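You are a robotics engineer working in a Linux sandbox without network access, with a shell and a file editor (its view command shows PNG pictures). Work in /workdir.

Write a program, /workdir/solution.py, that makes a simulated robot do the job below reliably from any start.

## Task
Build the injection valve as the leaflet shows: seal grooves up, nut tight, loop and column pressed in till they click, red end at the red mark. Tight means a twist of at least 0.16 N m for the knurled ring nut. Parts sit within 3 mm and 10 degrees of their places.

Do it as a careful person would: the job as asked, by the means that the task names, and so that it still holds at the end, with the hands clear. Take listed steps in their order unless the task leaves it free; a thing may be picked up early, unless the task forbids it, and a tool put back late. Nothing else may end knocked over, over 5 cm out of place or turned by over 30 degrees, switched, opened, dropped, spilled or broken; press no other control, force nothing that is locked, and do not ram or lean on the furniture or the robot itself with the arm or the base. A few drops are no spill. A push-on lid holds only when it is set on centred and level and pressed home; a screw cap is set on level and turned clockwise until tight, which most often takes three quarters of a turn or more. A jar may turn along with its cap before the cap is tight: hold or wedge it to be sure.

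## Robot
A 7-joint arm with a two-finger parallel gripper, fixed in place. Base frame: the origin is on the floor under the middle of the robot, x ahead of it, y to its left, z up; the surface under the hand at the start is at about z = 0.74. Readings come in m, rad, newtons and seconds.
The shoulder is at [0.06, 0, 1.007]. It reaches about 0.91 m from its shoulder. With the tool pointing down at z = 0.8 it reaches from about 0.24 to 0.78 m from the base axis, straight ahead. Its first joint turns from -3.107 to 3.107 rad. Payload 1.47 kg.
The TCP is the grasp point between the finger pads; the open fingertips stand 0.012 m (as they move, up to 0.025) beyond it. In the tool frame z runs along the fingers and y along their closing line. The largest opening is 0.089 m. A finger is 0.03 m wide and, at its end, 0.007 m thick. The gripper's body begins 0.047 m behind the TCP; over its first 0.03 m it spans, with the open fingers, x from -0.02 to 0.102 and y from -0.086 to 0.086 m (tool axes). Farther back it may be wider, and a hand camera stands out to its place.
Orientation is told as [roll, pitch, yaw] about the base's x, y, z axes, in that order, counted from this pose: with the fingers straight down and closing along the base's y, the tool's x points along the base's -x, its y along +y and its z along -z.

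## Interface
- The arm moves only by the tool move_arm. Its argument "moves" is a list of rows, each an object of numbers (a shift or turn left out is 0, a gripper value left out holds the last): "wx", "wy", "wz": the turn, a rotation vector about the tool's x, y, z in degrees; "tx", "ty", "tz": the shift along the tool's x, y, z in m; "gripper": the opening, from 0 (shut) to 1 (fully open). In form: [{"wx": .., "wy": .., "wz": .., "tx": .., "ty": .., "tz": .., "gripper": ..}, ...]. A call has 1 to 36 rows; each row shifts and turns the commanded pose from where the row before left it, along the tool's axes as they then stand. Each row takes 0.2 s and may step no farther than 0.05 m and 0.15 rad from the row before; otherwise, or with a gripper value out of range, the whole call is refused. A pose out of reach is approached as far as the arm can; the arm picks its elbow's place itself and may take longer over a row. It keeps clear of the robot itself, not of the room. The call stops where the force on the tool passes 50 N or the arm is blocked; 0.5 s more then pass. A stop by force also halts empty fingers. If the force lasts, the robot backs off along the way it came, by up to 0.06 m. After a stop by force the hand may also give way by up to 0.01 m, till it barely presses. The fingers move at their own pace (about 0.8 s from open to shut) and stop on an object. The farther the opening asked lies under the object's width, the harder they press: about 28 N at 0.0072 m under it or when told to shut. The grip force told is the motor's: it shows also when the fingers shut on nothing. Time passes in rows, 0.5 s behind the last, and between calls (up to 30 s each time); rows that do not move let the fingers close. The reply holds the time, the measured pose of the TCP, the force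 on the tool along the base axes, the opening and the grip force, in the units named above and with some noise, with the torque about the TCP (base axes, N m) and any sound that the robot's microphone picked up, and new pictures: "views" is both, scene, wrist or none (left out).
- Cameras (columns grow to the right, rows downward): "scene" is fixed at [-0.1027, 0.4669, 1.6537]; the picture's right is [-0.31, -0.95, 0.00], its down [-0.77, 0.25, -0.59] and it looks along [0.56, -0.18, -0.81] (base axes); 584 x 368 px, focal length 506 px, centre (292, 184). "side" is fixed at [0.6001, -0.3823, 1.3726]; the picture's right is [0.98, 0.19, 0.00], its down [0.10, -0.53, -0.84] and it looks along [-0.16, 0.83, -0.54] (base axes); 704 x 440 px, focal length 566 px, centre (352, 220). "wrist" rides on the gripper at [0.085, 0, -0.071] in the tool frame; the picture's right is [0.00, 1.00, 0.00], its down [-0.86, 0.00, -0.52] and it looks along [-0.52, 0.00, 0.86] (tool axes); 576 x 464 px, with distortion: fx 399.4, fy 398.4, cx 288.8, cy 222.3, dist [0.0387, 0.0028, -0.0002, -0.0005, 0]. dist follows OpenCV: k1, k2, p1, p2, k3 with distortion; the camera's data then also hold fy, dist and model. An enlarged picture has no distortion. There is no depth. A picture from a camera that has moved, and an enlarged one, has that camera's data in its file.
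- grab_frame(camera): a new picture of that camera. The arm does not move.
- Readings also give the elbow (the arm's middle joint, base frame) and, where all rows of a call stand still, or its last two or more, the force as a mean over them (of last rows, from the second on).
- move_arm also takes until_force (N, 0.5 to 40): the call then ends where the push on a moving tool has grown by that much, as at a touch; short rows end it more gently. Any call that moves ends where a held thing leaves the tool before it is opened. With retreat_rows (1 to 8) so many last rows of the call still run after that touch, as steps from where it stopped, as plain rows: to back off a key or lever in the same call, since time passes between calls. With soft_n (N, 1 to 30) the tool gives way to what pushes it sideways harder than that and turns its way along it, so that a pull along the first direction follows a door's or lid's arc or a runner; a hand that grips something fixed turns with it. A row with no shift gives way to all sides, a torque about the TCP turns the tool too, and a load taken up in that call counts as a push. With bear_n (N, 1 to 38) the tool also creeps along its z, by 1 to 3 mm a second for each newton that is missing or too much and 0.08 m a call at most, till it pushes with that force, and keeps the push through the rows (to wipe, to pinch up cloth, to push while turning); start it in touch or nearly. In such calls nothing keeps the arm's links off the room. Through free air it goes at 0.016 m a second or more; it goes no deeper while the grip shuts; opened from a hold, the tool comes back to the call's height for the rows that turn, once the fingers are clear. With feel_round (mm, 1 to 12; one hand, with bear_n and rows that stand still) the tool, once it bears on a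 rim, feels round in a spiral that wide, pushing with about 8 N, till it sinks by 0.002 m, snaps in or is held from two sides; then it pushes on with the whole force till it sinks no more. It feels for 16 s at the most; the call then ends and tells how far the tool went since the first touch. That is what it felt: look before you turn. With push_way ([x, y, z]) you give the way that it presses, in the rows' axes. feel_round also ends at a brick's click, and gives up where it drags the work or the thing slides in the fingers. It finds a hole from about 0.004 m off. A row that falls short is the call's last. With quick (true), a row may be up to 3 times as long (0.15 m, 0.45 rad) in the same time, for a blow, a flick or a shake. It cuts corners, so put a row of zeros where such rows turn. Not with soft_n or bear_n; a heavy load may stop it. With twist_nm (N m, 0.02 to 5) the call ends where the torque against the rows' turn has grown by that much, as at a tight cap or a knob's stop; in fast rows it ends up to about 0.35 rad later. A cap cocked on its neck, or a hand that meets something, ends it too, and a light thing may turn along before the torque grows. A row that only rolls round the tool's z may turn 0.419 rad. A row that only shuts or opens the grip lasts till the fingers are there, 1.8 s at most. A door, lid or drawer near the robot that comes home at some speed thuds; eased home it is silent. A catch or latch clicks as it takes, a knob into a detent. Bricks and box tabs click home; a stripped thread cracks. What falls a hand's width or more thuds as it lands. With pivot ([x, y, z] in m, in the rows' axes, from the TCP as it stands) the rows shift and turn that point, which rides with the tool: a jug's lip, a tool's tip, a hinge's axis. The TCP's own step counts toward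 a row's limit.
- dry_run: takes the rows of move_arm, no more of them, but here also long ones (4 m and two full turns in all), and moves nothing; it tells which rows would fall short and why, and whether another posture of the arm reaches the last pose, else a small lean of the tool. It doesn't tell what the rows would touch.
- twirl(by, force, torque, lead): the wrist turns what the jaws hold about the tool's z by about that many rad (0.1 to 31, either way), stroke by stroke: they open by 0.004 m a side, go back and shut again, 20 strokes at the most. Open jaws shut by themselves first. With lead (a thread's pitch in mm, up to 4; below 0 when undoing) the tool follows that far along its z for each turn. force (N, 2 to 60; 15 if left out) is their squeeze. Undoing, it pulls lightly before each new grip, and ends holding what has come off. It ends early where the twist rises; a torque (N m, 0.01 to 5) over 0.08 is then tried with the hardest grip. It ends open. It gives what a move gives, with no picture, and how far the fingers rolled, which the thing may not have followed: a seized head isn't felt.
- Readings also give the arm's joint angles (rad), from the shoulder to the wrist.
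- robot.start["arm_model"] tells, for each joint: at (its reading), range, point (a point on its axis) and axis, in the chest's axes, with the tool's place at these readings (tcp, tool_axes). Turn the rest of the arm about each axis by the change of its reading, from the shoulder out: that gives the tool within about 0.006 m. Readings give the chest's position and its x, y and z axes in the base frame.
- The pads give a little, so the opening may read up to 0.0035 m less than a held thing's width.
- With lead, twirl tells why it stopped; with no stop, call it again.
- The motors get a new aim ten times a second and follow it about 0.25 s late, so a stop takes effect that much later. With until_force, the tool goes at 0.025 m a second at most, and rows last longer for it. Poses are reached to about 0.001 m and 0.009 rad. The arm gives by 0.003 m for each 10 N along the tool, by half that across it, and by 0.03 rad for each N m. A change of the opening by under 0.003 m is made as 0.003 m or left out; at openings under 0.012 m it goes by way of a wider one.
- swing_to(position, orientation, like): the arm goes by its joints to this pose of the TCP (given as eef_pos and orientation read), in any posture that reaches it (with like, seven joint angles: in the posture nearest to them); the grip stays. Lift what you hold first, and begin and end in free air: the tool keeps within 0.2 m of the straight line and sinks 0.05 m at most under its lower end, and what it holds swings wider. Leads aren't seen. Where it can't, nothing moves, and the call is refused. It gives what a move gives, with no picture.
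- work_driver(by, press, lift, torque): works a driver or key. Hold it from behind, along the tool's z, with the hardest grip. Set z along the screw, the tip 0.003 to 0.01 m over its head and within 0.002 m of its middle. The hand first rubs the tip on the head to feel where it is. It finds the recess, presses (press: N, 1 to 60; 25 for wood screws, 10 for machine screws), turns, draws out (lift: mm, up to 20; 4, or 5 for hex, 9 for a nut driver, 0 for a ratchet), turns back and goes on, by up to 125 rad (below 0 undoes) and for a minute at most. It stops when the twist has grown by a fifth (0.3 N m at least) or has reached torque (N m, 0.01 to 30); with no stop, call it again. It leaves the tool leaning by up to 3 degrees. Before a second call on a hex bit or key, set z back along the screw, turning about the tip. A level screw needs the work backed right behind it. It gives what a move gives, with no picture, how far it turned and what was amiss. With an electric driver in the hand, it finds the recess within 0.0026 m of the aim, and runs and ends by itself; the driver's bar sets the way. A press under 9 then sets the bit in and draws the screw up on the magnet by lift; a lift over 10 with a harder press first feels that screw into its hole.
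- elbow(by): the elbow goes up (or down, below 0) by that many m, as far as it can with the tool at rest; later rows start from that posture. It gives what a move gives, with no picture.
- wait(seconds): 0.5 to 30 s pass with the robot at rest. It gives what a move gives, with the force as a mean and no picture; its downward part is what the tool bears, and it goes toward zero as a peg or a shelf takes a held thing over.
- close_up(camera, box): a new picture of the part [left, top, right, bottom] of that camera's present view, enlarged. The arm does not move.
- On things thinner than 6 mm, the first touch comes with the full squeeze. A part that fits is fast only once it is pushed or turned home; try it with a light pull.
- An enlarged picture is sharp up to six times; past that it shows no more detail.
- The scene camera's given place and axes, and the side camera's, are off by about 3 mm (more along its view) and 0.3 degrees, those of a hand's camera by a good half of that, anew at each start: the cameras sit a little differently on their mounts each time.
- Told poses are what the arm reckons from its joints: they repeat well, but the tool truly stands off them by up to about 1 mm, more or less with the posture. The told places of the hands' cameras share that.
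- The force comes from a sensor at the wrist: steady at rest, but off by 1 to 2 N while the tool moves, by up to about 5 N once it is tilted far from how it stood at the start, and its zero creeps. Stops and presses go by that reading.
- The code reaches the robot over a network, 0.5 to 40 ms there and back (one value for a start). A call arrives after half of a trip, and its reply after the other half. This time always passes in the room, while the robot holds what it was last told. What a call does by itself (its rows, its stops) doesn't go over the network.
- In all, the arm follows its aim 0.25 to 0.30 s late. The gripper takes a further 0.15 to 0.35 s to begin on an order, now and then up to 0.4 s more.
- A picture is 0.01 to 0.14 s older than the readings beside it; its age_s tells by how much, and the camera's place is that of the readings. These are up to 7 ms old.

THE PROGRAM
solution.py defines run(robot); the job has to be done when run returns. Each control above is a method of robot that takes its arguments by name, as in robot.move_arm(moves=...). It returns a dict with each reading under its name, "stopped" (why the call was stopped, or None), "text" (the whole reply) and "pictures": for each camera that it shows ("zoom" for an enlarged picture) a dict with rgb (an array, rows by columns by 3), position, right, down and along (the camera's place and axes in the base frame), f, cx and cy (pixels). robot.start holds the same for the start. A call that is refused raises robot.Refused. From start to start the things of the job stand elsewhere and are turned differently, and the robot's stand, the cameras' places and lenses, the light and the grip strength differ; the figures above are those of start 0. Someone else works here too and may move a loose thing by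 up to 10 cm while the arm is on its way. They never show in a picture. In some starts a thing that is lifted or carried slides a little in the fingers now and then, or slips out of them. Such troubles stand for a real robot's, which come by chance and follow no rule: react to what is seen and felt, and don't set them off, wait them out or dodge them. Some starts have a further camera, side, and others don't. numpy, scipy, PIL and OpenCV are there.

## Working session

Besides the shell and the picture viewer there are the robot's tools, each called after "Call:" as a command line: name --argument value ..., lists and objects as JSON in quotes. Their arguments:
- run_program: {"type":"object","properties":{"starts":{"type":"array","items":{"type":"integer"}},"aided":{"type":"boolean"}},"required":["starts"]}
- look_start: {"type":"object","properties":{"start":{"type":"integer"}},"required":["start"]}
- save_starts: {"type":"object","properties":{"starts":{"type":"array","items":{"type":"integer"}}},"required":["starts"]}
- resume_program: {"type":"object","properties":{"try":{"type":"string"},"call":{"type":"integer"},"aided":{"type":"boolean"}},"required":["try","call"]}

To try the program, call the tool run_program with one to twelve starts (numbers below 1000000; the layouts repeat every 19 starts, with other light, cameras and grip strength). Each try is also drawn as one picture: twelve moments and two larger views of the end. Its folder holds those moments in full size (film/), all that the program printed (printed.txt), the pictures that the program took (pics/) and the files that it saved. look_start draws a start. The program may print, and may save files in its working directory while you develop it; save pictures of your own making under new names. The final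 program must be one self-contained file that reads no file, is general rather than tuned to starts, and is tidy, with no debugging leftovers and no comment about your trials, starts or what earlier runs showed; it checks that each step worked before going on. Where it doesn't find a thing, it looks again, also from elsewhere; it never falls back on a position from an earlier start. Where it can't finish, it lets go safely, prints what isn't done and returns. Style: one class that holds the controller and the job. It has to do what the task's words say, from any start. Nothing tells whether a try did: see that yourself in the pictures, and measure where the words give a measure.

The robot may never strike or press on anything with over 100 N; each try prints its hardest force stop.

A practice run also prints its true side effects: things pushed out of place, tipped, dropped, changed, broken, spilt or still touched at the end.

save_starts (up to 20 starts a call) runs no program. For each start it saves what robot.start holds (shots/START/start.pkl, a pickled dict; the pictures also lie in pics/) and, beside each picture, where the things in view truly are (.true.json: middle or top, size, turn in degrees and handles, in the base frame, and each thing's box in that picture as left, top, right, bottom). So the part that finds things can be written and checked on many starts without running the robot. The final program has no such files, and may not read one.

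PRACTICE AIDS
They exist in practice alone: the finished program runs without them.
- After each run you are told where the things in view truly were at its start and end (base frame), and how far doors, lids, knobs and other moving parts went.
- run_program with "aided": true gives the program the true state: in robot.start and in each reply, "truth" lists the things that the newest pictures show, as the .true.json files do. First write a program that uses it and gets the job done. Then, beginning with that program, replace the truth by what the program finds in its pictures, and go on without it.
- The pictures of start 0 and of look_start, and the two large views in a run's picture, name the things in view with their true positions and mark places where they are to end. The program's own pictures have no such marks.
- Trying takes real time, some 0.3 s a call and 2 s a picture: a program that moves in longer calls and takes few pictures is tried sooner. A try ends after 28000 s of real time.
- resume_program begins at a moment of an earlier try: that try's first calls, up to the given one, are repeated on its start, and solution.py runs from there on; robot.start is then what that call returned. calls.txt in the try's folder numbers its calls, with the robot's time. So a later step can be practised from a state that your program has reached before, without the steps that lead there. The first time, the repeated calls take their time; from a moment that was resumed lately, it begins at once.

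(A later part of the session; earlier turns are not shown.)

```bash
cd /workdir && cat src/e_arm.py src/f_plan.py
```

```text
# ---------------------------------------------------------------- the arm

LEVEL_TOOL = np.diag([-1.0, 1.0, -1.0, 1.0])
CAMERA = np.array([85.0, 0.0, -71.0])
CAMERA_SLANT = np.radians(31.2)
WRIST, REACH, BENT_ELBOW = (0, 0, -247), 730, 0.68


def tool_pose(reading):
    pose = shift(*1000 * np.asarray(reading["eef_pos"]))
    pose[:3, :3] = Rotation.from_euler("xyz", reading["orientation"]).as_matrix()
    return pose @ LEVEL_TOOL


def arm_of(start):
    told, chest = start["arm_model"], np.eye(4)
    chest[:3, :3] = np.transpose(start["chest axes"])
    chest[:3, 3] = 1000 * np.asarray(start["chest position"])
    axes = np.asarray(told["axis"]) @ chest[:3, :3].T
    return dict(at=np.array(start["joint angles"]), range=np.array(told["range"]),
                points=apply(chest, 1000 * np.asarray(told["point"])), tool=tool_pose(start),
                axes=axes / np.linalg.norm(axes, axis=1)[:, None])


def forward(arm, joints):
    """The tool's pose at these joint angles, and its Jacobian."""
    rotation, origin, points, axes = np.eye(3), np.zeros(3), [], []
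    for point, axis, angle in zip(arm["points"], arm["axes"], joints - arm["at"]):
        points.append(rotation @ point + origin)
        axes.append(rotation @ axis)
        rotation = rotation @ cv2.Rodrigues(axis * angle)[0]
        origin = points[-1] - rotation @ point
    pose = shift(*origin)
    pose[:3, :3] = rotation
    pose = pose @ arm["tool"]
    return pose, np.vstack([np.cross(axes, pose[:3, 3] - points).T, np.transpose(axes)])


def posture(arm, pose, spare=0.12):
    """Joint angles that reach the pose with the elbow up and room to spare, or None."""
    shoulder = arm["points"][1]
    if np.linalg.norm(apply(pose, WRIST) - shoulder) > REACH:
        return None
    joints = np.array([np.arctan2(*(pose[:3, 3] - shoulder)[1::-1]), 0.4, 0, 1.4, 0, 1.34, 0])
    across = forward(arm, joints)[0][:3, :3].T @ pose[:3, 0]
    joints[6] = np.arctan2(across[1], across[0])
    weights = np.repeat([0.001, 0.3], 3)
    for _ in range(20):
        reached, jacobian = forward(arm, joints)
        error = weights * np.r_[pose[:3, 3] - reached[:3, 3], rotation_of(pose @ inverse(reached))]
        if np.linalg.norm(error) < 3e-4:
            joints[6] = wrap(joints[6])
            inside = (joints > arm["range"][:, 0] + spare) & (joints < arm["range"][:, 1] - spare)
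            return joints if inside.all() and joints[3] > BENT_ELBOW else None
        jacobian = jacobian * weights[:, None] * [1, 1, 0, 1, 1, 1, 1]
        step = jacobian.T @ np.linalg.solve(jacobian @ jacobian.T + 1e-4 * np.eye(6), error)
        joints += step * min(1, 0.4 / abs(step).max())
        joints[3] = max(joints[3], 0.5)
    return None


def between(start, end, pitch, angle=0.135, roll=None):
    """Poses from the start (left out) to the end.  With `roll`, the tool gets there by
    turning about that far round its own z, even if the other way round is shorter."""
    axis = np.cross(start[:3, 2], end[:3, 2])
    lean = axis * angle_between(start[:3, 2], end[:3, 2]) / max(np.linalg.norm(axis), 1e-12)
    across = (turn(*lean) @ start)[:3, :3].T @ end[:3, 0]
    twist = np.arctan2(across[1], across[0])
    if roll is not None:
        twist = roll + wrap(twist - roll)
    way = end[:3, 3] - start[:3, 3]
    count = 1 + int(max(np.linalg.norm(way) / pitch, np.hypot(np.linalg.norm(lean), twist) / angle))
    return [shift(*k * way) @ swivel(start, k * lean, start[:3, 3]) @ turn(z=k * twist)
            for k in np.arange(1, count + 1) / count]


def rows_through(start, poses):
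    rows = []
    for before, pose in zip([start, *poses], poses):
        step = inverse(before) @ pose
        numbers = np.r_[step[:3, 3] / 1000, np.degrees(rotation_of(step))]
        rows.append(dict(zip(("tx", "ty", "tz", "wx", "wy", "wz"), numbers.tolist())))
    return rows


def station(point, distance, bearing, elevation):
    """The tool pose whose camera looks at a point from that bearing, so steeply down."""
    pose = turn(z=bearing + PI) @ turn(y=elevation + CAMERA_SLANT - PI / 2) @ LEVEL_TOOL
    eye = point + distance * np.r_[np.cos(elevation) * np.array([np.cos(bearing), np.sin(bearing)]),
                                   np.sin(elevation)]
    return shift(*eye) @ pose @ shift(*-CAMERA)


# ---------------------------------------------------------------- the job's parts and their grips

HALVES = (0, PI)
FLAT, TURNED_OVER = PI / 2, PI
THIN = [(4.5, 2.8), (6, 2), (2, 2)]


def part(label, seat, entry, mate, grips, tilts, turns=None, short=0.0, rights=0.0):
    """seat: its place on the base.  entry: how far above that it first meets anything.
    mate: the thing that takes it.  grips: (place along its axis, how far the fingertips pass
    that).  tilts: the ways it can lie on a table, the usual one first.  turns: the turns about
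    its axis that fit (None: any).  short: how far above the seat the fingers leave it.
    rights: the lean from which it safely rights itself."""
    return dict(label=label, seat=seat, entry=entry, mate=mate, grips=grips, tilts=tilts,
                turns=turns, short=short, rights=rights)


PARTS = dict(
    bearing=part("thrust bearing", shift(z=72.7), 5, "base", THIN, (0, FLAT), rights=0.8),
    rotor=part("rotor shaft", shift(z=58.7), 19, "base", [(27, 3.7), (28.5, 2)],
               (0, FLAT, 1.15, 2.8), HALVES),
    seal=part("rotor seal", shift(z=90.7), 5, "rotor", THIN, (0, FLAT), HALVES, rights=0.8),
    ring=part("stator ring", shift(z=72.7), 31, "base", [(15, 7), (21, 4)], (0, FLAT), HALVES,
              rights=0.5),
    stator=part("stator", shift(z=98.7), 5, "base", [(15, 6), (18, 4), (4, 2.5)],
                (0, 1.89, TURNED_OVER), HALVES, rights=0.7),
    nut=part("ring nut", shift(z=61.7), 59, "stator", [(36, 10), (43, 6), (14, 10)],
             (0, FLAT, TURNED_OVER), short=5.8, rights=0.35),
    loop=part("sample loop", shift(z=113.7), 7, "stator", [(42.5, 8), (42.5, 2), (16.5, 3)],
              (FLAT, 0), HALVES),
    column=part("trap column", shift(92, -26, 56.7) @ turn(y=FLAT), 7, "base",
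                [(0, 3.5), (29, 3.5), (-29, 3.5)], (FLAT,), short=5.5),
    vial=part("waste vial", shift(100, 24, 45), 13, "base", [(25, 7), (42, 5), (10, 7)],
              (0, FLAT, TURNED_OVER), rights=0.2))
REVERSIBLE = dict(bearing=8, ring=26)
CLICKING = dict(loop=61.5, column=5)
THREAD_PITCH, TIGHT = 2.0, 0.24


def turned_over(height):
    return shift(z=height) @ turn(x=PI)


def squared(held):
    """The turn about a held part's axis that puts the fingers' closing line along y."""
    return turn(z=np.arctan2(held[1, 0], held[1, 1]))


def twins(name, pose, held):
    """The poses of a held part that are as good as this one."""
    if PARTS[name]["turns"] is None:
        turns = HALVES if name == "column" else np.arange(12) * PI / 6
        poses = [pose @ turn(z=a) @ squared(held) for a in turns]
    else:
        poses = [pose @ turn(z=a) for a in PARTS[name]["turns"]]
    if name in REVERSIBLE:
        poses += [p @ turned_over(REVERSIBLE[name]) for p in poses]
    return poses


def grips_of(name, pose):
    """(cost, pose of the part in the tool frame, width) for grips that come down on the part
    in this pose, the most natural ones first."""
    points, axis = MODELS[name]["skin"], pose[:3, 2]
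    if abs(axis[2]) > 0.7:
        angles = np.arange(0, 2 * PI, PI / 2 if name == "loop" else PI / 12)
        closings = [pose[:3, :3] @ [-np.sin(a), np.cos(a), 0] for a in angles]
    else:
        level = np.cross(UP, axis)
        closings = [s * level / np.linalg.norm(level) for s in BOTH]
    choices = itertools.product(closings, np.arange(-64, 65, 8), enumerate(PARTS[name]["grips"]),
                                (0, 4, -4, 9, -9, 12, -12, 13.5, -13.5))
    for cost, closing, tilt, (height, depth), aside in sorted(
            ((abs(tilt) / 12 + rank + abs(aside) / 6, closing, tilt, grip, aside)
             for closing, tilt, (rank, grip), aside in choices), key=lambda choice: choice[0]):
        across = closing @ pose[:3, :3]
        width = 2 * (points[abs(points[:, 2] - height) < 1.5] @ across).max()
        down = closing * closing[2] - UP
        down /= np.linalg.norm(down)
        tool = shift(*apply(pose, [0, 0, height]))
        tool[:3, :3] = np.c_[np.cross(closing, down), closing, down]
        tool = tool @ turn(y=np.radians(tilt)) @ shift(aside, 0, depth - fingertip(width))
        held = inverse(tool) @ pose
        x, y, z = apply(held, points).T
        touched = (abs(x) < 15) & (z < fingertip(width)) & (abs(y) > width / 2 - 0.25)
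        if touched.any() and abs(y[touched]).max() < width / 2 + 0.6 and z.min() > -44 \
                and (name != "loop" or width > 20 or width > 8 and np.ptp(x[touched]) > 12):
            yield cost, held, width


@functools.lru_cache(8)
def box_skin(boxes):
    return skin(boxes, 12)


@functools.lru_cache(8)
def box_corners(boxes):
    return np.array([c for b in boxes for c in itertools.product(b[:2], b[2:4], b[4:])])


def box_gap(boxes, points):
    """The least distance from the points to the hand's boxes, below 0 inside one."""
    points = points[(abs(points - [20, 0, -110]) < [120, 125, 205]).all(1)].astype(np.float32)
    if not len(points):
        return 99.0
    x, y, z = (np.maximum(low[:, None] - values, values - high[:, None]) for values, (low, high)
               in zip(points.T, np.array(boxes, np.float32).T.reshape(3, 2, -1)))
    return float(np.maximum(np.maximum(x, y), z).min())


def cramped(gap):
    """The cost of having only so much room."""
    return np.inf if gap < 1.2 else max(0.0, 6 - gap) ** 2 / 6
```

```bash
cd /workdir && sed -n 1,330p src/g_job.py
```

```text
# ---------------------------------------------------------------- the controller and the job

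# Overhead stations: bearing from the shoulder in degrees, and distance from it.
OVERHEAD = [(0, 440), (28, 440), (56, 440), (62, 710), (42, 710), (22, 710), (2, 710)]
FARTHER = [(-22, 680), (-35, 440), (30, 560), (85, 440), (85, 680)]
SQUEEZE = 7.5
ON_TABLE = (2, 2, 0.6, 0, 0, 0.05)
ANYHOW = (2, 2, 2, 0.04, 0.04, 0.05)
NUDGES = [(0, 0), (0, 0), (0.9, 0), (-0.9, 0), (0, 0.9), (0, -0.9)]


class ValveBuilder:
    """A step that fails raises RuntimeError; the part is then looked for and tried again."""

    def __init__(self, robot):
        self.robot = robot
        self.arm = arm_of(robot.start)
        self.shoulder = self.arm["points"][1]
        self.reading = robot.start
        self.tool = self.aim = tool_pose(robot.start)
        self.first_view = view_of(robot.start["pictures"]["wrist"])
        self.mount = np.eye(4)
        self.places = {}
        self.last_seen = {}
        self.footprint = []
        self.overhead = []
        self.holding = self.held = self.held_width = None
        self.clicked = False
        self.done = []

    # ------------------------------------------------------------ moving

    @property
    def width(self):
        return 1000 * self.reading["width"]

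    def note(self, reading, aim=None, trust=1.0):
        """Take in a reply; tells whether the call ran to its end.  The arm settles a little
        beside its aim, so the aim that is kept leans to the measured pose only by `trust`."""
        self.reading, self.tool = reading, tool_pose(reading)
        self.clicked |= any(sound in reading["text"] for sound in ("snap", "click"))
        whole = not reading["stopped"] and "out of reach" not in reading["text"]
        if whole and aim is not None:
            miss = inverse(aim) @ self.tool
            self.aim = aim @ shift(*trust * miss[:3, 3]) @ turn(*trust * rotation_of(miss))
        else:
            self.aim = self.tool
        if self.holding and ("left the tool" in reading["text"]
                             or self.width < self.held_width - 4):
            self.last_seen[self.holding], self.holding = self.tool @ self.held, None
            raise RuntimeError("it slipped out of the fingers")
        return whole

    def follow(self, poses, opening=None, trust=0.4, **options):
        for first in range(0, len(poses), 36):
            batch = poses[first:first + 36]
            rows = rows_through(self.aim, batch)
            if opening is not None:
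                rows[0]["gripper"] = float(np.clip(opening / FULL_OPENING, 0, 1))
            if not self.note(self.robot.move_arm(moves=rows, **options), batch[-1], trust):
                return False
        return True

    def move(self, pose, pitch=20, **options):
        return self.follow(between(self.aim, pose, pitch), **options)

    def set_fingers(self, opening):
        self.follow([self.aim], opening, 0)

    def swing(self, pose):
        """Go to a pose in free air by the joints, into the posture that plans rely on."""
        joints = posture(self.arm, pose)
        if joints is None:
            return False
        angles = Rotation.from_matrix((pose @ LEVEL_TOOL)[:3, :3]).as_euler("xyz")
        try:
            return self.note(self.robot.swing_to(position=(pose[:3, 3] / 1000).tolist(),
                                                 orientation=angles.tolist(),
                                                 like=joints.tolist()))
        except self.robot.Refused:
            return False

    def raised(self, pose, height):
        """The pose taken up to that height, and towards the shoulder as far as reach demands."""
        pose = shift(z=max(height - pose[2, 3], 0)) @ pose
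        inward = (self.shoulder - pose[:3, 3]) * [1, 1, 0]
        for k in np.arange(0, 0.2, 0.01):
            if posture(self.arm, shift(*k * inward) @ pose, -0.1) is not None:
                return shift(*k * inward) @ pose
        return pose

    def route(self, pose, roll, opening):
        """The way up, across and down that passes over everything, as low as that allows."""
        best, least = None, np.inf
        for height in np.arange(max(min(self.tool[2, 3], pose[2, 3]), TABLE + 50), TABLE + 520, 15):
            if height / 30 > least:
                break
            top, over = self.raised(self.aim, height), self.raised(pose, height)
            across = between(top, over, 15, 0.1, roll)
            cost = height / 30
            for step in across[::-1]:
                if cost < least:
                    cost = max(cost, height / 30 + 30 * (7 - self.gap(step, opening)),
                               height / 30 + 6 - self.strange_gap(step, opening))
            if cost < least:
                least = cost
                best = (between(self.aim, top, 25) + between(top, over, 40, roll=roll)
                        + between(over, pose, 25))
        return best

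    def travel(self, pose, opening=None):
        joints = posture(self.arm, pose, 0)
        if joints is None:
            raise RuntimeError("a pose is out of reach")
        if abs(self.reading["joint angles"][2]) > 0.45 and not self.holding:
            self.move(self.raised(self.aim, TABLE + 290), 40)
            self.swing(self.raised(pose, TABLE + 290))
        change = joints - self.reading["joint angles"]
        roll = change[6] - change[0] - change[2] * np.cos(joints[1])
        self.follow(self.route(pose, roll, max(self.width, opening or 0)), opening, 0.7)
        if np.linalg.norm(self.tool[:3, 3] - pose[:3, 3]) > 12:
            raise RuntimeError("the arm was held up on its way")

    def settle(self, pose):
        """Go to a pose close by, and once more if the tool still stands beside it."""
        self.move(pose, 10)
        if np.linalg.norm(self.tool[:2, 3] - pose[:2, 3]) > 0.7:
            self.move(pose, 10)

    # ------------------------------------------------------------ room

    def things(self, *but):
        return [(MODELS[name], pose) for name, pose in self.places.items() if name not in but]

    def hand(self, opening, shut_to=None):
        """Boxes round the hand and, unless a grip is being tried, round what it holds."""
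        boxes = hand_boxes(opening, shut_to)
        if self.holding and shut_to is None:
            points = apply(self.held, MODELS[self.holding]["skin"])
            boxes.append(tuple(np.c_[points.min(0), points.max(0)].ravel()))
        return tuple(boxes)

    def gap(self, tool, opening, shut_to=None, but=None):
        """How far the hand keeps from the known things; the table is known most surely."""
        boxes = self.hand(opening, shut_to)
        gap = apply(tool, box_corners(boxes))[:, 2].min() - TABLE
        gap += 4 * (gap > 1.2)
        for thing, pose in self.things(but):
            local = inverse(tool) @ pose
            if gap > 0 and np.linalg.norm(apply(local, thing["middle"])) < thing["radius"] + 220:
                gap = min(gap, box_gap(boxes, apply(local, thing["skin"])))
        return gap

    def strange_gap(self, tool, opening):
        return clutter_gap(self.overhead, apply(tool, box_skin(self.hand(opening))))

    def may_reach(self, tool, width):
        """A quick test: the hand points downwards, clears the table and is within arm's length."""
        return (tool[2, 2] < -0.4 and np.linalg.norm(apply(tool, WRIST) - self.shoulder) < REACH
                and apply(tool, box_corners(self.hand(width + 5, width)))[:, 2].min() > TABLE + 1.2)

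    def best_goal(self, name, held, width, goals, least=np.inf):
        """(cost, goal) for the goal to which the hand brings a part most easily."""
        best, options = None, [(goal, goal @ inverse(held)) for goal in goals]
        for goal, tool in sorted(options, key=lambda o: o[1][:2, 0] @ (self.shoulder - o[1][:3, 3])[:2]):
            cost = 20 * (1 + tool[2, 2]) ** 2
            if cost >= least or not self.may_reach(tool, width):
                continue
            joints = posture(self.arm, tool, 0.3)
            if joints is not None and cost + abs(joints[6]) / 3 < least:
                cost += abs(joints[6]) / 3 + cramped(self.gap(tool, width + 5, width, name) + 1.5)
                if cost < least:
                    least, best = cost, goal
        return least, best

    def plan(self, name, goals, least):
        """The best grip for taking the part to one of `goals(held)`, or None."""
        pose, best = self.places[name], None
        for cost, held, width in grips_of(name, pose):
            if cost >= least:
                break
            tool = pose @ inverse(held)
            if not self.may_reach(tool, width) or not any(
                    self.may_reach(goal @ inverse(held), width) for goal in goals(held)):
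                continue
            squeeze, opening = min(
                (cramped(self.gap(tool, width + spare, width, name)) + extra, width + spare)
                for spare, extra in ((10, 0), (5, 1.5)))
            joints = posture(self.arm, tool, 0.2) if cost + squeeze < least else None
            if joints is None:
                continue
            cost += squeeze + abs(joints[6]) / 4 + max(0, 4 - self.strange_gap(tool, opening)) / 3
            onward, goal = self.best_goal(name, held, width, goals(held), least - cost)
            if goal is not None:
                least, best = cost + onward, dict(held=held, width=width, opening=opening, goal=goal)
        return best

    def free_spot(self, name):
        """A roomy, handy place on the table, among the places where things stood."""
        start = (self.tool if self.holding else self.places[name])[:2, 3]
        others = np.vstack([apply(pose, thing["skin"][::7]) for thing, pose in self.things(name)])

        def cost(spot):
            room = min(np.linalg.norm(others[:, :2] - spot, axis=1).min(),
                       clutter_gap(self.overhead, np.array([[*spot, TABLE + 10]])))
            return (3 * max(0, 85 - room) + abs(np.linalg.norm(spot - self.shoulder[:2]) - 480)
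                    + 0.25 * np.linalg.norm(spot - start))

        return min((a + k * (b - a) for a, b in itertools.combinations(self.footprint, 2)
                    for k in np.linspace(0, 1, 7)), key=cost)

    def spot_goals(self, name, spot, tilt, bearings):
        """Goals for laying the part down at that tilt, its top towards one of the bearings."""
        def goals(held):
            poses = [turn(z=bearing) @ turn(y=tilt) @ turn(z=a) @ squared(held)
                     for bearing in bearings for a in (HALVES if tilt else [0])]
            if name in REVERSIBLE:
                poses += [p @ turned_over(REVERSIBLE[name]) for p in poses]
            return [shift(*spot, TABLE - apply(p, MODELS[name]["skin"])[:, 2].min()) @ p
                    for p in poses]

        return goals

    def seat_goals(self, name):
        seat = shift(z=PARTS[name]["short"]) @ self.places["base"] @ PARTS[name]["seat"]
        return lambda held: twins(name, seat, held)

    def detours(self, name):
        """Ways to lay a part down so that it can be taken again better, the best first:
        those that leave it standing, and those that leave it lying."""
        spot, spec = self.free_spot(name), PARTS[name]
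        inward = np.arctan2(*(self.shoulder[:2] - spot)[::-1])
        leans = [] if name in CLICKING else sorted({0, spec["rights"] / 2, spec["rights"]})
        side = spec["tilts"][name not in CLICKING]
        bearings = [[PI, 2, -2]] if name == "column" else np.outer((0.4, 1.0, 1.6), BOTH)
        return ([self.spot_goals(name, spot, lean, inward + np.arange(8) * PI / 4) for lean in leans],
                [self.spot_goals(name, spot, tilt, inward + np.array(asides))
                 for tilt in (side, side + 0.1) for asides in bearings])

    def choose_grip(self, name):
        """An easy grip that takes the part to its seat; else one that leads to such a grip;
        else an awkward one; else one that at least lays it down differently."""
        seat, (standing, lying) = self.seat_goals(name), self.detours(name)
        steady = standing if PARTS[name]["rights"] else []
        for goals, limit in [(seat, 9)] + [(way, 25) for way in (*steady, seat, *standing, *lying)]:
            grip = self.plan(name, goals, limit)
            if grip and (goals is seat or abs(grip["goal"] - self.places[name])[:3, 2:].max(0)
                         @ [100, 1] > 40):
                return dict(grip, detour=None if goals is seat else goals)
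        raise RuntimeError("there is no way to grip it")

    # ------------------------------------------------------------ seeing

    def fingers(self):
        return [(hand_model(self.width), self.tool)]

    def in_the_way(self, *but):
        held = [(MODELS[self.holding], self.tool @ self.held)] if self.holding else []
        return self.things(*but) + self.fingers() + held

    def overview(self):
        return view_of(self.robot.grab_frame(camera="wrist")["pictures"]["wrist"], self.mount)

    def close_up(self, points, margin):
        """An enlarged view of the points, or None if the camera doesn't face them."""
        camera = self.tool @ inverse(self.arm["tool"]) @ self.first_view["told"] @ self.mount
        pixels, scale = project(dict(self.first_view, camera=camera), points)
        low, high, size = pixels.min(0), pixels.max(0), self.first_view["size"]
        if ((low + high < 0) | (low + high > 2 * size)).any():
            return None
        span = size * np.clip(((high - low + 2 * margin / scale.mean()) / size).max(), 1 / 6, 1)
        corner = np.clip((low + high - span) / 2, 0, size - span)
        box = np.round([*corner, *corner + span]).astype(int).tolist()
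        return view_of(self.robot.close_up(camera="wrist", box=box)["pictures"]["zoom"], self.mount)

    def fit(self, name, pose, view, reach, play, doubt):
        """Fit a resting thing that may be off by `reach` and turned by `play`: (share, pose)."""
        thing, others = MODELS[name], self.in_the_way(name)
        pose = sweep(thing, pose, view, reach, others=others)[1]
        if abs(pose[2, 2]) < 0.97 or name in ("base", "stand"):
            pose = wheel(thing, pose, view, apply(pose, thing["middle"]),
                         np.arange(-0.2, 0.201, 0.01), 0.8)
            pose = sweep(thing, pose, view, 3, others=others)[1]
            play = {"column": PI / 6, "loop": 0}.get(name, PI / 2)
        if len(thing["marks"]) and play:
            pose = spin(thing, pose, view, np.arange(-play, play, 0.045), others)
        pose, share, _ = polish(thing, pose, [view], doubt, others=others, rough=thing["rough"])
        return share, facing(name, view, pose)

    def sight(self, name, pose, reach=10, play=0.25):
        """Look closely at a thing that should rest at about this pose: (share, pose)."""
        points = apply(pose, MODELS[name]["skin"])
        view = self.close_up(points, reach)
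        if view is None:
            return 0.0, pose
        plain = abs(pose[2, 2]) > 0.995 and points[:, 2].min() < TABLE + 20
        return self.fit(name, pose, view, reach, play, ON_TABLE if plain else ANYHOW)

    def landing(self, view, pixel, height, name, anywhere):
        """Where the ray through a pixel comes within `height` of what is under it."""
        ray = np.stack([cast(view, pixel, TABLE + height + level) for level in range(130, -1, -1)])
        hit = np.zeros(len(ray), bool)
        for thing, pose in self.things(name):
            hit |= within(thing["solid"], apply(inverse(pose), ray - (height - 0.4) * UP), -0.1)
        point = ray[max(hit.argmax() - 1, 0)] if hit.any() else ray[-1]
        in_reach = 200 < np.linalg.norm((point - self.shoulder)[:2]) < 930
        return point if in_reach and (anywhere or not hit.any()) else None

    def spot(self, names, shares, anyhow=False):
        """Look for the things from where the camera is, and keep the best find of each."""
        view = self.overview()
        for name in names:
            if shares.get(name, 0) > 0.8:
                continue
            loose = [(MODELS[n], p) for n, p in self.places.items()
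                     if n not in (name, "base", "stand", "loop")]
            covered = shadow_of(view, self.fingers() + loose, 2)
            tilts = PARTS[name]["tilts"][:None if anyhow else 1] if name in PARTS else [0]
            found = [guess for tilt in tilts for guess in guesses(
                name, tilt, view, covered,
                lambda pixel, height: self.landing(view, pixel, height, name, anyhow))]
            tried = []
            for score, pose in sorted(found, key=lambda guess: -guess[0]):
                if (shares.get(name, 0) > 0.8 or score < (0.35 if anyhow else 0.47)
                        or len(tried) == (5 if anyhow else 2)):
                    break
                ends = apply(pose, [[0, 0, 0], [0, 0, 30]])
                if any(abs(ends - before).max() < 8 for before in tried):
                    continue
                tried.append(ends)
```

```bash
cd /workdir && sed -n 330,660p src/g_job.py; cat dev/hooks.py; cat dev/sub.py; cat dev/build.sh dev/lg.sh
```

```text
                tried.append(ends)
                share, pose = self.sight(name, pose, 6, PI / 2)
                if share > max(0.55, shares.get(name, 0)):
                    shares[name], self.places[name] = share, pose
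        if "stand" in shares and "stand" in names:
            self.places["loop"] = self.places["stand"] @ shift(26, 0, 17)
        return view

    def overhead_pose(self, bearing, distance, height=500):
        point = self.shoulder + distance * np.array([np.cos(bearing), np.sin(bearing), 0])
        return station(point * [1, 1, 0] + TABLE * UP, height, bearing, PI / 2)

    def survey(self):
        """Find every thing from above, and map what else stands about."""
        names = ["base", "stand"] + [name for name in PARTS if name != "loop"]
        shares, views = {}, []
        for bearing, distance in OVERHEAD + FARTHER:
            if len(views) >= len(OVERHEAD) and len(shares) == len(names):
                break
            if self.swing(self.overhead_pose(np.radians(bearing), distance)):
                views.append((self.spot(names, shares), self.fingers()))
        if "base" not in self.places:
            raise RuntimeError("the valve's base was not found")
        self.footprint = [pose[:2, 3] for pose in self.places.values()]
        self.overhead = [dict(view, clutter=clutter_map(view, self.things(), fingers))
                         for view, fingers in views]

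    def search(self, name):
        """Look for a part that is not where it was: near there first, then everywhere."""
        stations = [(np.radians(bearing), distance) for bearing, distance in OVERHEAD + FARTHER]
        if name in self.last_seen:
            x, y, _ = self.last_seen[name][:3, 3] - self.shoulder
            bearing, distance = np.arctan2(y, x), np.hypot(x, y)
            stations[:0] = [(bearing + aside / distance, np.clip(distance + out, 400, 730), 400)
                            for aside, out in ((0, -30), (90, -70), (-90, 20))]
        names, shares = ["stand", name] if name == "loop" else [name], {}
        for count, place in enumerate(stations):
            self.travel(self.overhead_pose(*place), FULL_OPENING)
            for sought, anyhow in [(n, False) for n in names] + [(name, True)]:
                if max(shares.values(), default=0) < 0.75:
                    self.spot([sought], shares, anyhow)
            if max(shares.values(), default=0) > (0.7 if count < 2 else 0):
                return
        raise RuntimeError("it was not found")

    def calibrate(self):
        """Look at the base from several sides, to learn how the camera sits on the hand."""
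        sights, base = [], self.places["base"]
        outward = np.arctan2(*(base[:3, 3] - self.shoulder)[1::-1])
        for bearing, elevation in ((-2.1, 1.03), (-1, 1.35), (0, 1.03), (1, 1.35), (2.1, 1.03)):
            pose = station(apply(base, [45, 0, 60]), 240, outward + bearing, elevation)
            if posture(self.arm, pose) is None:
                continue
            self.travel(pose)
            view = self.close_up(apply(base, MODELS["base"]["edges"][:, :3]), 12)
            found = self.fit("base", base, view, 10, 0, [2, 2, 2, 0, 0, 0.02])[1]
            _, share, matches = polish(MODELS["base"], found, [view], [1, 1, 1, 0.005, 0.005, 0.01],
                                       others=self.in_the_way("base"))
            if share > 0.5:
                sights.append(matches)
        if len(sights) < 2:
            raise RuntimeError("the valve's base was not made out")
        self.mount, self.places["base"] = calibrate(base, sights)
        for view in self.overhead:
            view["camera"] = view["told"] @ self.mount

    def measure_held(self):
        """See how the part sits in the fingers by now."""
        thing, axes, others = MODELS[self.holding], self.tool[:3, :3], self.fingers()
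        pose = self.tool @ self.held
        view = self.close_up(apply(pose, thing["skin"]), 10)
        if self.holding == "column":
            pose = spin(thing, pose, view, np.arange(-PI / 6, PI / 6, 0.05), others)
        best, found = 0.4, pose
        for slid in (None, 0, 0.1, -0.1, 0.2, -0.2, 0.35, -0.35):
            start, loose = pose, 1 if slid is None else 2.5
            if slid is not None:
                start = swivel(pose, slid * axes[:, 1], apply(self.tool, [0, 0, 20]))
                start = sweep(thing, start, view, 10, axes.T[::2], others)[1]
            doubt = np.array([1.2, 0.5, 0.8, 0.008, 0.025, 0.02]) * [loose, 1, loose, 1, loose, 1]
            start, share, _ = polish(thing, start, [view], doubt, axes, others, thing["rough"])
            share -= 0.4 * abs(slid or 0)
            if share > best + 0.04:
                best, found = share, start
            if best > 0.8 and (slid is not None or best > 0.88):
                break
        self.held = inverse(self.tool) @ found

    def drift_of(self, mate, around):
        """How far a thing of the valve seems to stand from its place, as seen from here."""
        pose, view = self.places[mate], self.close_up(around, 6)
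        if view is None:
            return np.zeros(3)
        seen, share, _ = polish(MODELS[mate], pose, [view], [0.7, 0.7, 0.15, 0, 0, 0.002],
                                others=self.in_the_way(mate))
        return (seen[:3, 3] - pose[:3, 3]) * [1, 1, 0] * (share > 0.55)

    # ------------------------------------------------------------ handling

    def pick(self, name, grip):
        """Take the part; False if a last look shows that it lies otherwise than planned."""
        before, held = self.places[name], grip["held"]
        top = apply(held, MODELS[name]["skin"])[:, 2].min()
        back = max(35, fingertip(grip["width"]) - top + 12)
        self.travel(before @ inverse(held) @ shift(z=-back), grip["opening"])
        self.last_seen[name] = self.places.pop(name)
        share, pose = self.sight(name, before)
        if share < 0.5:
            return False
        self.places[name] = pose
        if abs(pose[2, 2]) < 0.7:
            change = inverse(before) @ pose
            held = held @ turn(z=np.arctan2(change[1, 0], change[0, 0]))
        tool = pose @ inverse(held)
        change = held @ inverse(before) @ tool
        if np.linalg.norm(change[:3, 3]) > 7 or np.linalg.norm(rotation_of(change)) > 0.15:
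            return False
        self.settle(tool @ shift(z=6 - back))
        self.move(tool, 4, until_force=6)
        if np.linalg.norm(self.tool[:3, 3] - tool[:3, 3]) < 3:
            self.set_fingers(grip["width"] - SQUEEZE)
        self.places.pop(name)
        if abs(self.width - grip["width"] + 1) > 3:
            self.let_go(grip["opening"], back)
            raise RuntimeError("the fingers missed it")
        self.holding, self.held, self.held_width = name, inverse(self.tool) @ pose, self.width
        self.clicked = False
        self.held = shift(y=-apply(self.held, MODELS[name]["middle"])[1] / 2) @ self.held
        self.move(shift(z=10) @ self.aim, 3)
        return True

    def let_go(self, opening, back):
        if self.holding:
            self.places[self.holding] = self.tool @ self.held
        self.holding = None
        self.set_fingers(opening)
        self.move(self.aim @ shift(z=-back), 10)

    def hover(self, goals, height):
        """Carry the held part over the best of the goals, and measure it there: that goal."""
        for _ in range(2):
            goal = self.best_goal(self.holding, self.held, self.held_width, goals(self.held))[1]
            if goal is None:
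                raise RuntimeError("it sits badly in the fingers")
            self.travel(shift(z=height) @ goal @ inverse(self.held))
            self.measure_held()
            miss = inverse(shift(z=height) @ goal) @ self.tool @ self.held
            if np.linalg.norm(miss[:3, 3]) < 6 and np.linalg.norm(rotation_of(miss)) < 0.08:
                break
        return goal

    def put_down(self, goals):
        goal = self.hover(goals, 14)
        self.settle(shift(z=5) @ goal @ inverse(self.held))
        self.move(shift(z=-4) @ goal @ inverse(self.held), 1, until_force=3.5)
        name = self.holding
        self.let_go(self.held_width + 16, 45)
        self.last_seen[name] = self.places.pop(name)

    def fetch(self, name):
        """Get the part into the fingers, by way of the table if it can't go straight in;
        False if it turns out to be in its seat."""
        for _ in range(7):
            if name not in self.places:
                self.search(name)
            if self.is_seated(name):
                return False
            grip = self.choose_grip(name)
            if self.pick(name, grip):
                if not grip["detour"]:
                    return True
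                self.put_down(grip["detour"])
        raise RuntimeError("it could not be brought into a fit position")

    # ------------------------------------------------------------ the job

    def offset(self, name, pose):
        """How far a part is beside and above its seat, and by what angle it is off."""
        seat = self.places["base"] @ PARTS[name]["seat"]
        if name in REVERSIBLE and pose[2, 2] < 0:
            pose = pose @ turned_over(REVERSIBLE[name])
        angle = angle_between(pose[:3, 2], seat[:3, 2])
        if PARTS[name]["turns"]:
            angle = max(angle, abs(wrap(angle_between(pose[:3, 0], seat[:3, 0]), PI)))
        way = pose[:3, 3] - seat[:3, 3]
        return np.hypot(*way[:2]), way[2], angle

    def is_seated(self, name):
        """Whether the part is in its seat; the nut need not be screwed down for that."""
        if name not in self.places:
            return False
        beside, height, angle = self.offset(name, self.places[name])
        return beside < 2.3 and -2.5 < height < (9 if name == "nut" else 2) and angle < 0.11

    def insert(self, name):
        """Lower the held part into its seat, feeling for it, and leave it there."""
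        spec = PARTS[name]
        entry = spec["entry"] - spec["short"]
        for nudge in NUDGES:
            goal = self.hover(self.seat_goals(name), entry + 9)
            drift = self.drift_of(spec["mate"], apply(goal, MODELS[name]["skin"]))
            tool = shift(*nudge) @ shift(*drift) @ goal @ inverse(self.held)
            self.settle(shift(z=entry + 2.5) @ tool)
            self.move(shift(z=-2) @ tool, 1.5, trust=0, until_force=6)
            if self.tool[2, 3] < tool[2, 3] + 2:
                self.let_go(self.held_width + 7, 40)
                return
            self.move(shift(z=entry + 9) @ tool, 6)
        raise RuntimeError("it doesn't go in")

    def inspect(self, name):
        """See how a part sits on the valve; it counts as lost if it isn't made out."""
        thing, pose = MODELS[name], self.places.pop(name)
        self.last_seen[name], others = pose, self.in_the_way()
        view = self.close_up(apply(pose, thing["skin"]), 12)
        if view is None:
            return
        across = np.cross(view["camera"][:3, 2], UP)
        axes = [across / np.linalg.norm(across), UP]
        seat = apply(self.places["base"] @ PARTS[name]["seat"], thing["middle"])
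        best = 0.45
        for start in (shift(*seat - apply(pose, thing["middle"])) @ pose, pose,
                      sweep(thing, pose, view, 9, axes, others)[1]):
            if name == "column":
                start = spin(thing, start, view, np.arange(0, PI / 3, 0.05), others)
            found, share, _ = polish(thing, start, [view], [0.7, 0.7, 2, 0.02, 0.02, 0.03],
                                     others=others, rough=thing["rough"])
            if share > best + 0.04:
                best, self.places[name] = share, facing(name, view, found)

    def over_seat(self, name, height):
        """The upright tool pose at that height over a part's seat, closing across it."""
        seat = self.places["base"] @ shift(*PARTS[name]["seat"][:3, 3] + height * UP)
        turns = [PI] if name == "column" else np.arange(12) * PI / 6
        return max((seat @ turn(z=a) @ LEVEL_TOOL for a in turns),
                   key=lambda tool: tool[:2, 0] @ (tool[:3, 3] - self.shoulder)[:2])

    def tighten(self):
        """Run the nut down its thread, and feel that it holds the twist."""
        tool = self.over_seat("nut", 48 + self.offset("nut", self.places["nut"])[1])
        self.travel(shift(z=40) @ tool, 68)
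        self.move(tool, 4, until_force=6)
        for _ in range(3):
            if not self.note(self.robot.twirl(by=12, force=25, torque=TIGHT, lead=THREAD_PITCH)):
                break
        self.set_fingers(55 - SQUEEZE)
        self.follow([self.aim @ turn(z=0.02 * k) for k in range(1, 25)], twist_nm=TIGHT)
        tight = bool(self.reading["stopped"]) and self.width > 50
        self.let_go(68, 45)
        self.places["nut"] = self.places["base"] @ PARTS["nut"]["seat"]
        self.inspect("nut")
        if not tight or not self.is_seated("nut") or self.offset("nut", self.places["nut"])[1] > 2:
            raise RuntimeError("it is not tight")

    def press_home(self, name):
        """Push the part down with the shut fingertips, harder each time, till it clicks.
        Under load the hand strays outwards, so it is aimed a little inwards."""
        tool = self.over_seat(name, CLICKING[name] + fingertip(0))
        inward = (self.shoulder - tool[:3, 3]) * [1, 1, 0]
        way = 0.4 * inward / np.linalg.norm(inward) - UP
        self.travel(shift(z=14) @ tool, 0)
        self.set_fingers(0)
        self.settle(shift(z=4) @ tool)
        self.move(tool, 1, trust=0, until_force=8)
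        for depth in (3, 5, 7, 9, 11):
            if self.clicked or self.reading["ft_force"][2] > 33:
                break
            self.move(shift(*depth * way) @ tool, 1, trust=0, until_force=25)
        self.move(shift(z=3) @ tool, 2, trust=0)
        self.move(shift(z=40) @ tool, 10, opening=45)
        self.inspect(name)
        if not self.clicked:
            raise RuntimeError("it didn't click")

    def install(self, name):
        if self.fetch(name):
            self.insert(name)
            self.inspect(name)
        if self.is_seated(name) and name == "nut":
            self.tighten()
        if self.is_seated(name) and name in CLICKING and not self.clicked:
            self.press_home(name)
        if not self.is_seated(name):
            raise RuntimeError("it doesn't sit in its place")

    def free_hand(self):
        """Lay down what is held, and lift the hand clear."""
        if self.holding:
            name = self.holding
            self.move(shift(z=15) @ self.aim, 5)
            for goals in itertools.chain(*self.detours(name)):
                if self.best_goal(name, self.held, self.held_width, goals(self.held))[1] is not None:
                    self.put_down(goals)
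                    break

    def attempt(self, step, *arguments):
        try:
            step(*arguments)
        except (RuntimeError, self.robot.Refused) as trouble:
            print(f"{step.__name__} {' '.join(arguments)}: {trouble}")
            return False
        return True

    def build(self):
        if self.attempt(self.survey) and any(self.attempt(self.calibrate) for _ in range(2)):
            for name in PARTS:
                for _ in range(7):
                    if self.attempt(self.install, name):
                        self.done.append(name)
                        break
                    self.attempt(self.free_hand)
                else:
                    break
        self.move(self.raised(self.aim, TABLE + 260))
        undone = [spec["label"] for name, spec in PARTS.items() if name not in self.done]
        print("Not fitted: " + ", ".join(undone) if undone else "The valve is built.")


def run(robot):
    ValveBuilder(robot).build()


# ======== dev hooks
import time as _time, pickle as _pickle
np.set_printoptions(suppress=True, precision=2, linewidth=200)
_B = ValveBuilder
_S = dict(n=0, t0=_time.process_time())
def _p(pose):
    return f"{np.round(pose[:3,3],1)} y{np.degrees(np.arctan2(pose[1,0],pose[0,0])):.1f} t{np.degrees(np.arccos(np.clip(abs(pose[2,2]),0,1))):.1f}"
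def _rel(self, pose):
    return _p(inverse(self.places['base']) @ pose) if 'base' in self.places else _p(pose)
def _draw(view, thing, pose, others, tag):
    im = view['rgb'][:, :, ::-1].copy()
    for u, v in outline(thing, pose, view, others)[1]:
        cv2.circle(im, (int((u - .5) * 16), int((v - .5) * 16)), 16, (0, 0, 255), -1, cv2.LINE_AA, 4)
    _S['n'] += 1
    cv2.imwrite(f"o{_S['n']:03d}_{tag}.jpg", im)
    return _S['n']
_polish = polish
def polish(thing, pose, views, doubt, axes=np.eye(3), others=(), rough=0.0):
    out = _polish(thing, pose, views, doubt, axes, others, rough)
    name = [k for k, m in MODELS.items() if m is thing][0]
    n = _draw(views[0], thing, out[0], others, name)
    d = inverse(pose) @ out[0]
    print(f"   o{n} {name} {out[1]:.2f} n{sum(len(m[1]) for m in out[2])} {_p(out[0])} d{np.round(out[0][:3,3]-pose[:3,3],1)}")
    return out
def _wrap(name, after):
    old = getattr(_B, name)
    def new(self, *a, **k):
        t = _time.process_time()
        out = old(self, *a, **k)
        msg = after(self, out, *a, **k)
        if msg: print(f"[{self.reading['t']:.0f}{' cpu%.0f' % (_time.process_time()-t) if _time.process_time()-t > 1 else ''}] {name.replace('note', '')} {msg}")
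        return out
    setattr(_B, name, new)
def _state(self):
    r = self.reading
    h = f" part {_rel(self, self.tool @ self.held)}" if self.holding else f" tool {_p(self.tool)}"
    return f"F{np.array(r['ft_force'])} T{np.round(r['torque'],3).tolist()} w{self.width:.1f}{h}"
def _note(self, out, reading, *a):
    _S['calls'] = _S.get('calls', 0) + 1
    extra = [l for l in reading['text'].split('\n') if not l.startswith(('t:', 'eef_pos', 'orientation', 'ft_force', 'torque', 'width', 'finger_force', 'joint angles', 'elbow', 'chest', 'joints allow', 'mean force'))]
    extra = ' | '.join(l for l in extra if l.strip())
    extra = extra.split('; the commanded')[0].replace('the force on the tool changed by as much as was asked', 'FORCE')
    if extra or self.holding or self.width < 2: return f"{_state(self)} :: {extra[:260]}"
_wrap('note', _note)
_tl = lambda p: f"{np.degrees(np.arccos(np.clip(-p[2,2],-1,1)))*np.sign(p[2,0]):.0f}"
_wrap('choose_grip', lambda s, o, n: f"{n} {'DETOUR ' + _p(o['goal']) if o['detour'] else 'direct'} tilt {_tl(s.places[n] @ inverse(o['held']))}>{_tl(o['goal'] @ inverse(o['held']))} open {o['opening']:.0f} held {_p(o['held'])}")
_NAMES = dict(bearing='thrust bearing', rotor='rotor shaft', seal='rotor seal', ring='stator ring', stator='stator', nut='knurled ring nut', loop='sample loop', column='trap column', vial='waste vial', stand='valve parts stand')
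def _err(name, pose):
    tr = _S.get('truth') or []
    tr = tr.get('things', []) if isinstance(tr, dict) else tr
    for t in tr:
        if t['name'] == _NAMES.get(name):
            return f" ERR{np.round(apply(pose, MODELS[name]['middle']) - 1000 * np.array(t['centre']), 1)} true y{t['yaw']} t{t.get('tilt')}"
    return ''
_view_of = view_of
class _Spy:
    def __init__(s, r): s.r = r
    def __getattr__(s, k):
        f = getattr(s.r, k)
        if k not in ('close_up', 'grab_frame'): return f
        def g(**kw):
            o = f(**kw); _S['truth'] = o.get('truth'); return o
        return g
_wrap('survey', lambda s, o: '; '.join(f"{k} {_p(v)}" for k, v in s.places.items()))
_wrap('search', lambda s, o, n: f"{n} {_p(s.places[n])} up{s.places[n][2,2]:.1f}" + _err(n, s.places[n]))
_wrap('calibrate', lambda s, o: f"mount {s.mount[:3,3]} {1000*rotation_of(s.mount)} base {_p(s.places['base'])}")
_wrap('measure_held', lambda s, o, *a, **k: f"held {_p(s.held)}" + _err(s.holding, s.tool @ s.held))
_wrap('inspect', lambda s, o, n: f"{n} " + (str(np.round(s.offset(n, s.places[n]), 2)) + _err(n, s.places[n]) if n in s.places else 'lost'))
_wrap('press_home', lambda s, o, *a: f"{s.clicked} {_state(s)}")
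_wrap('put_down', lambda s, o, *a: "put down")
def _done(s, o, step, *a):
    _pickle.dump({k: v for k, v in s.__dict__.items() if k not in ('robot', 'overhead', 'first_view')} | dict(overhead=[{k: v[k] for k in ('camera', 'told', 'f', 'centre', 'size', 'clutter')} for v in s.overhead]), open(f"state_{s.reading['t']:.0f}.pkl", 'wb'))
    return f"=== {a} {o}" if a else None
_wrap('attempt', _done)
for _n in ('survey', 'calibrate', 'install', 'free_hand'):
    getattr(_B, _n).__name__ = _n
_run = run
def run(robot):
    import contextlib, traceback
    with open('log.txt', 'w') as f, contextlib.redirect_stdout(f):
        try: _run(_Spy(robot))
        except Exception: traceback.print_exc(file=f); raise
    print(' | '.join(l.strip() for l in open('log.txt') if l[0] not in '[ ')[:900])
def sub(p,a,b):
    p='/workdir/src/'+{'a':'a_geometry','b':'b_models','c':'c_fit','d':'d_find','e':'e_arm','f':'f_plan','g':'g_job'}[p]+'.py'
    s=open(p).read(); assert s.count(a)==1,(p,s.count(a),a); open(p,'w').write(s.replace(a,b))
def swap(name,new,p='g'):
    """replace a whole def (method or function)"""
    import re
    p='/workdir/src/'+{'a':'a_geometry','b':'b_models','c':'c_fit','d':'d_find','e':'e_arm','f':'f_plan','g':'g_job'}[p]+'.py'
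    L=open(p).read().split('\n')
    i=[k for k,l in enumerate(L) if re.match(r'\s*def '+name+r'\(',l)]; assert len(i)==1,(name,i); i=i[0]
    ind=len(L[i])-len(L[i].lstrip()); j=i+1
    while j<len(L) and (not L[j].strip() or len(L[j])-len(L[j].lstrip())>ind): j+=1
    while not L[j-1].strip(): j-=1
    L[i:j+(0 if new else 1)]=new.strip('\n').split('\n') if new else []
    open(p,'w').write('\n'.join(L))
#!/bin/bash
cd /workdir; cat src/*.py "$@" > solution.py; python3 -m py_compile solution.py; rm -rf __pycache__
#!/bin/bash
# lg.sh run from-pattern lines
sed -n "/$2/,\$p" /workdir/runs/$1/log.txt | grep -v "${4:-^   o}" | cut -c1-210 | head -n $3
```

```bash
cd /workdir && ls runs | tail -30; ls runs/017_start2 | head -20; ls dev; cat dev/p_loop.py
```

```text
009_start38
009_start39
009_start40
009_start41
009_start42
009_start43
009_start44
009_start45
009_start46
009_start47
010_start0
011_start0
012_start0
013_start19
014_start19
015_start19
016_start0
017_start0
017_start1
017_start2
017_start3
018_start0
018_start1
018_start4
018_start5
018_start6
018_start7
019_start1
020_start1
021_start1
calls.txt
film
film.png
log.txt
o001_nut.jpg
o002_vial.jpg
o003_rotor.jpg
o004_rotor.jpg
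o005_ring.jpg
o006_stator.jpg
o007_column.jpg
o008_vial.jpg
o009_base.jpg
o010_bearing.jpg
o011_rotor.jpg
o012_seal.jpg
o013_vial.jpg
o014_base.jpg
o015_stand.jpg
o016_rotor.jpg
base.py
build.sh
dims.py
hooks.py
kin.py
lg.sh
lib.py
mosaic.py
p_loop.py
p_nut.py
step.py
step2.py
sub.py
t1.py
t2.py
t3.py
t4.py
t5.py
tri.py
vis.py

def run(robot):
    np.set_printoptions(suppress=True, precision=2, linewidth=200)
    b = ValveBuilder.__new__(ValveBuilder); b.robot = robot; b.holding = None; b.clicked = False
    b.note(robot.start); home = b.tool.copy()
    B = turn(z=np.radians(-90))
    pos = lambda: np.round(apply(inverse(B), b.tool[:3, 3] - home[:3, 3]) + [-0.1, 0.6, 123.4], 1)
    for dx, dy in ((0, -0.8), (-0.3, -1), (1.3, -1.2), (0.5, -1.8), (0.5, -0.2), (1.2, -0.5), (-0.2, -1.6), (0.5, -1), (1.3, -1.8), (-0.8, -1)):
        t = shift(*apply(B, [dx, dy, 0])) @ home
        b.move(t, 3); b.move(t, 3); p0 = pos()
        b.move(shift(z=-7) @ t, 0.7, trust=0, until_force=2); p1 = pos()
        t0 = b.reading['t']
        s = shift(z=b.tool[2, 3] - t[2, 3]) @ t
        if b.reading['stopped']:
            b.follow([shift(*1.3 * np.array([np.cos(k * PI / 4), np.sin(k * PI / 4)]) * min(k / 8, 1, (20 - k) / 4), -min(k, 3.5)) @ s for k in range(1, 21)], trust=0)
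        print(p0[:2], p1, pos(), b.reading['ft_force'], round(b.reading['t'] - t0, 1))
        b.move(shift(z=home[2, 3] - b.tool[2, 3]) @ b.tool, 3)
```

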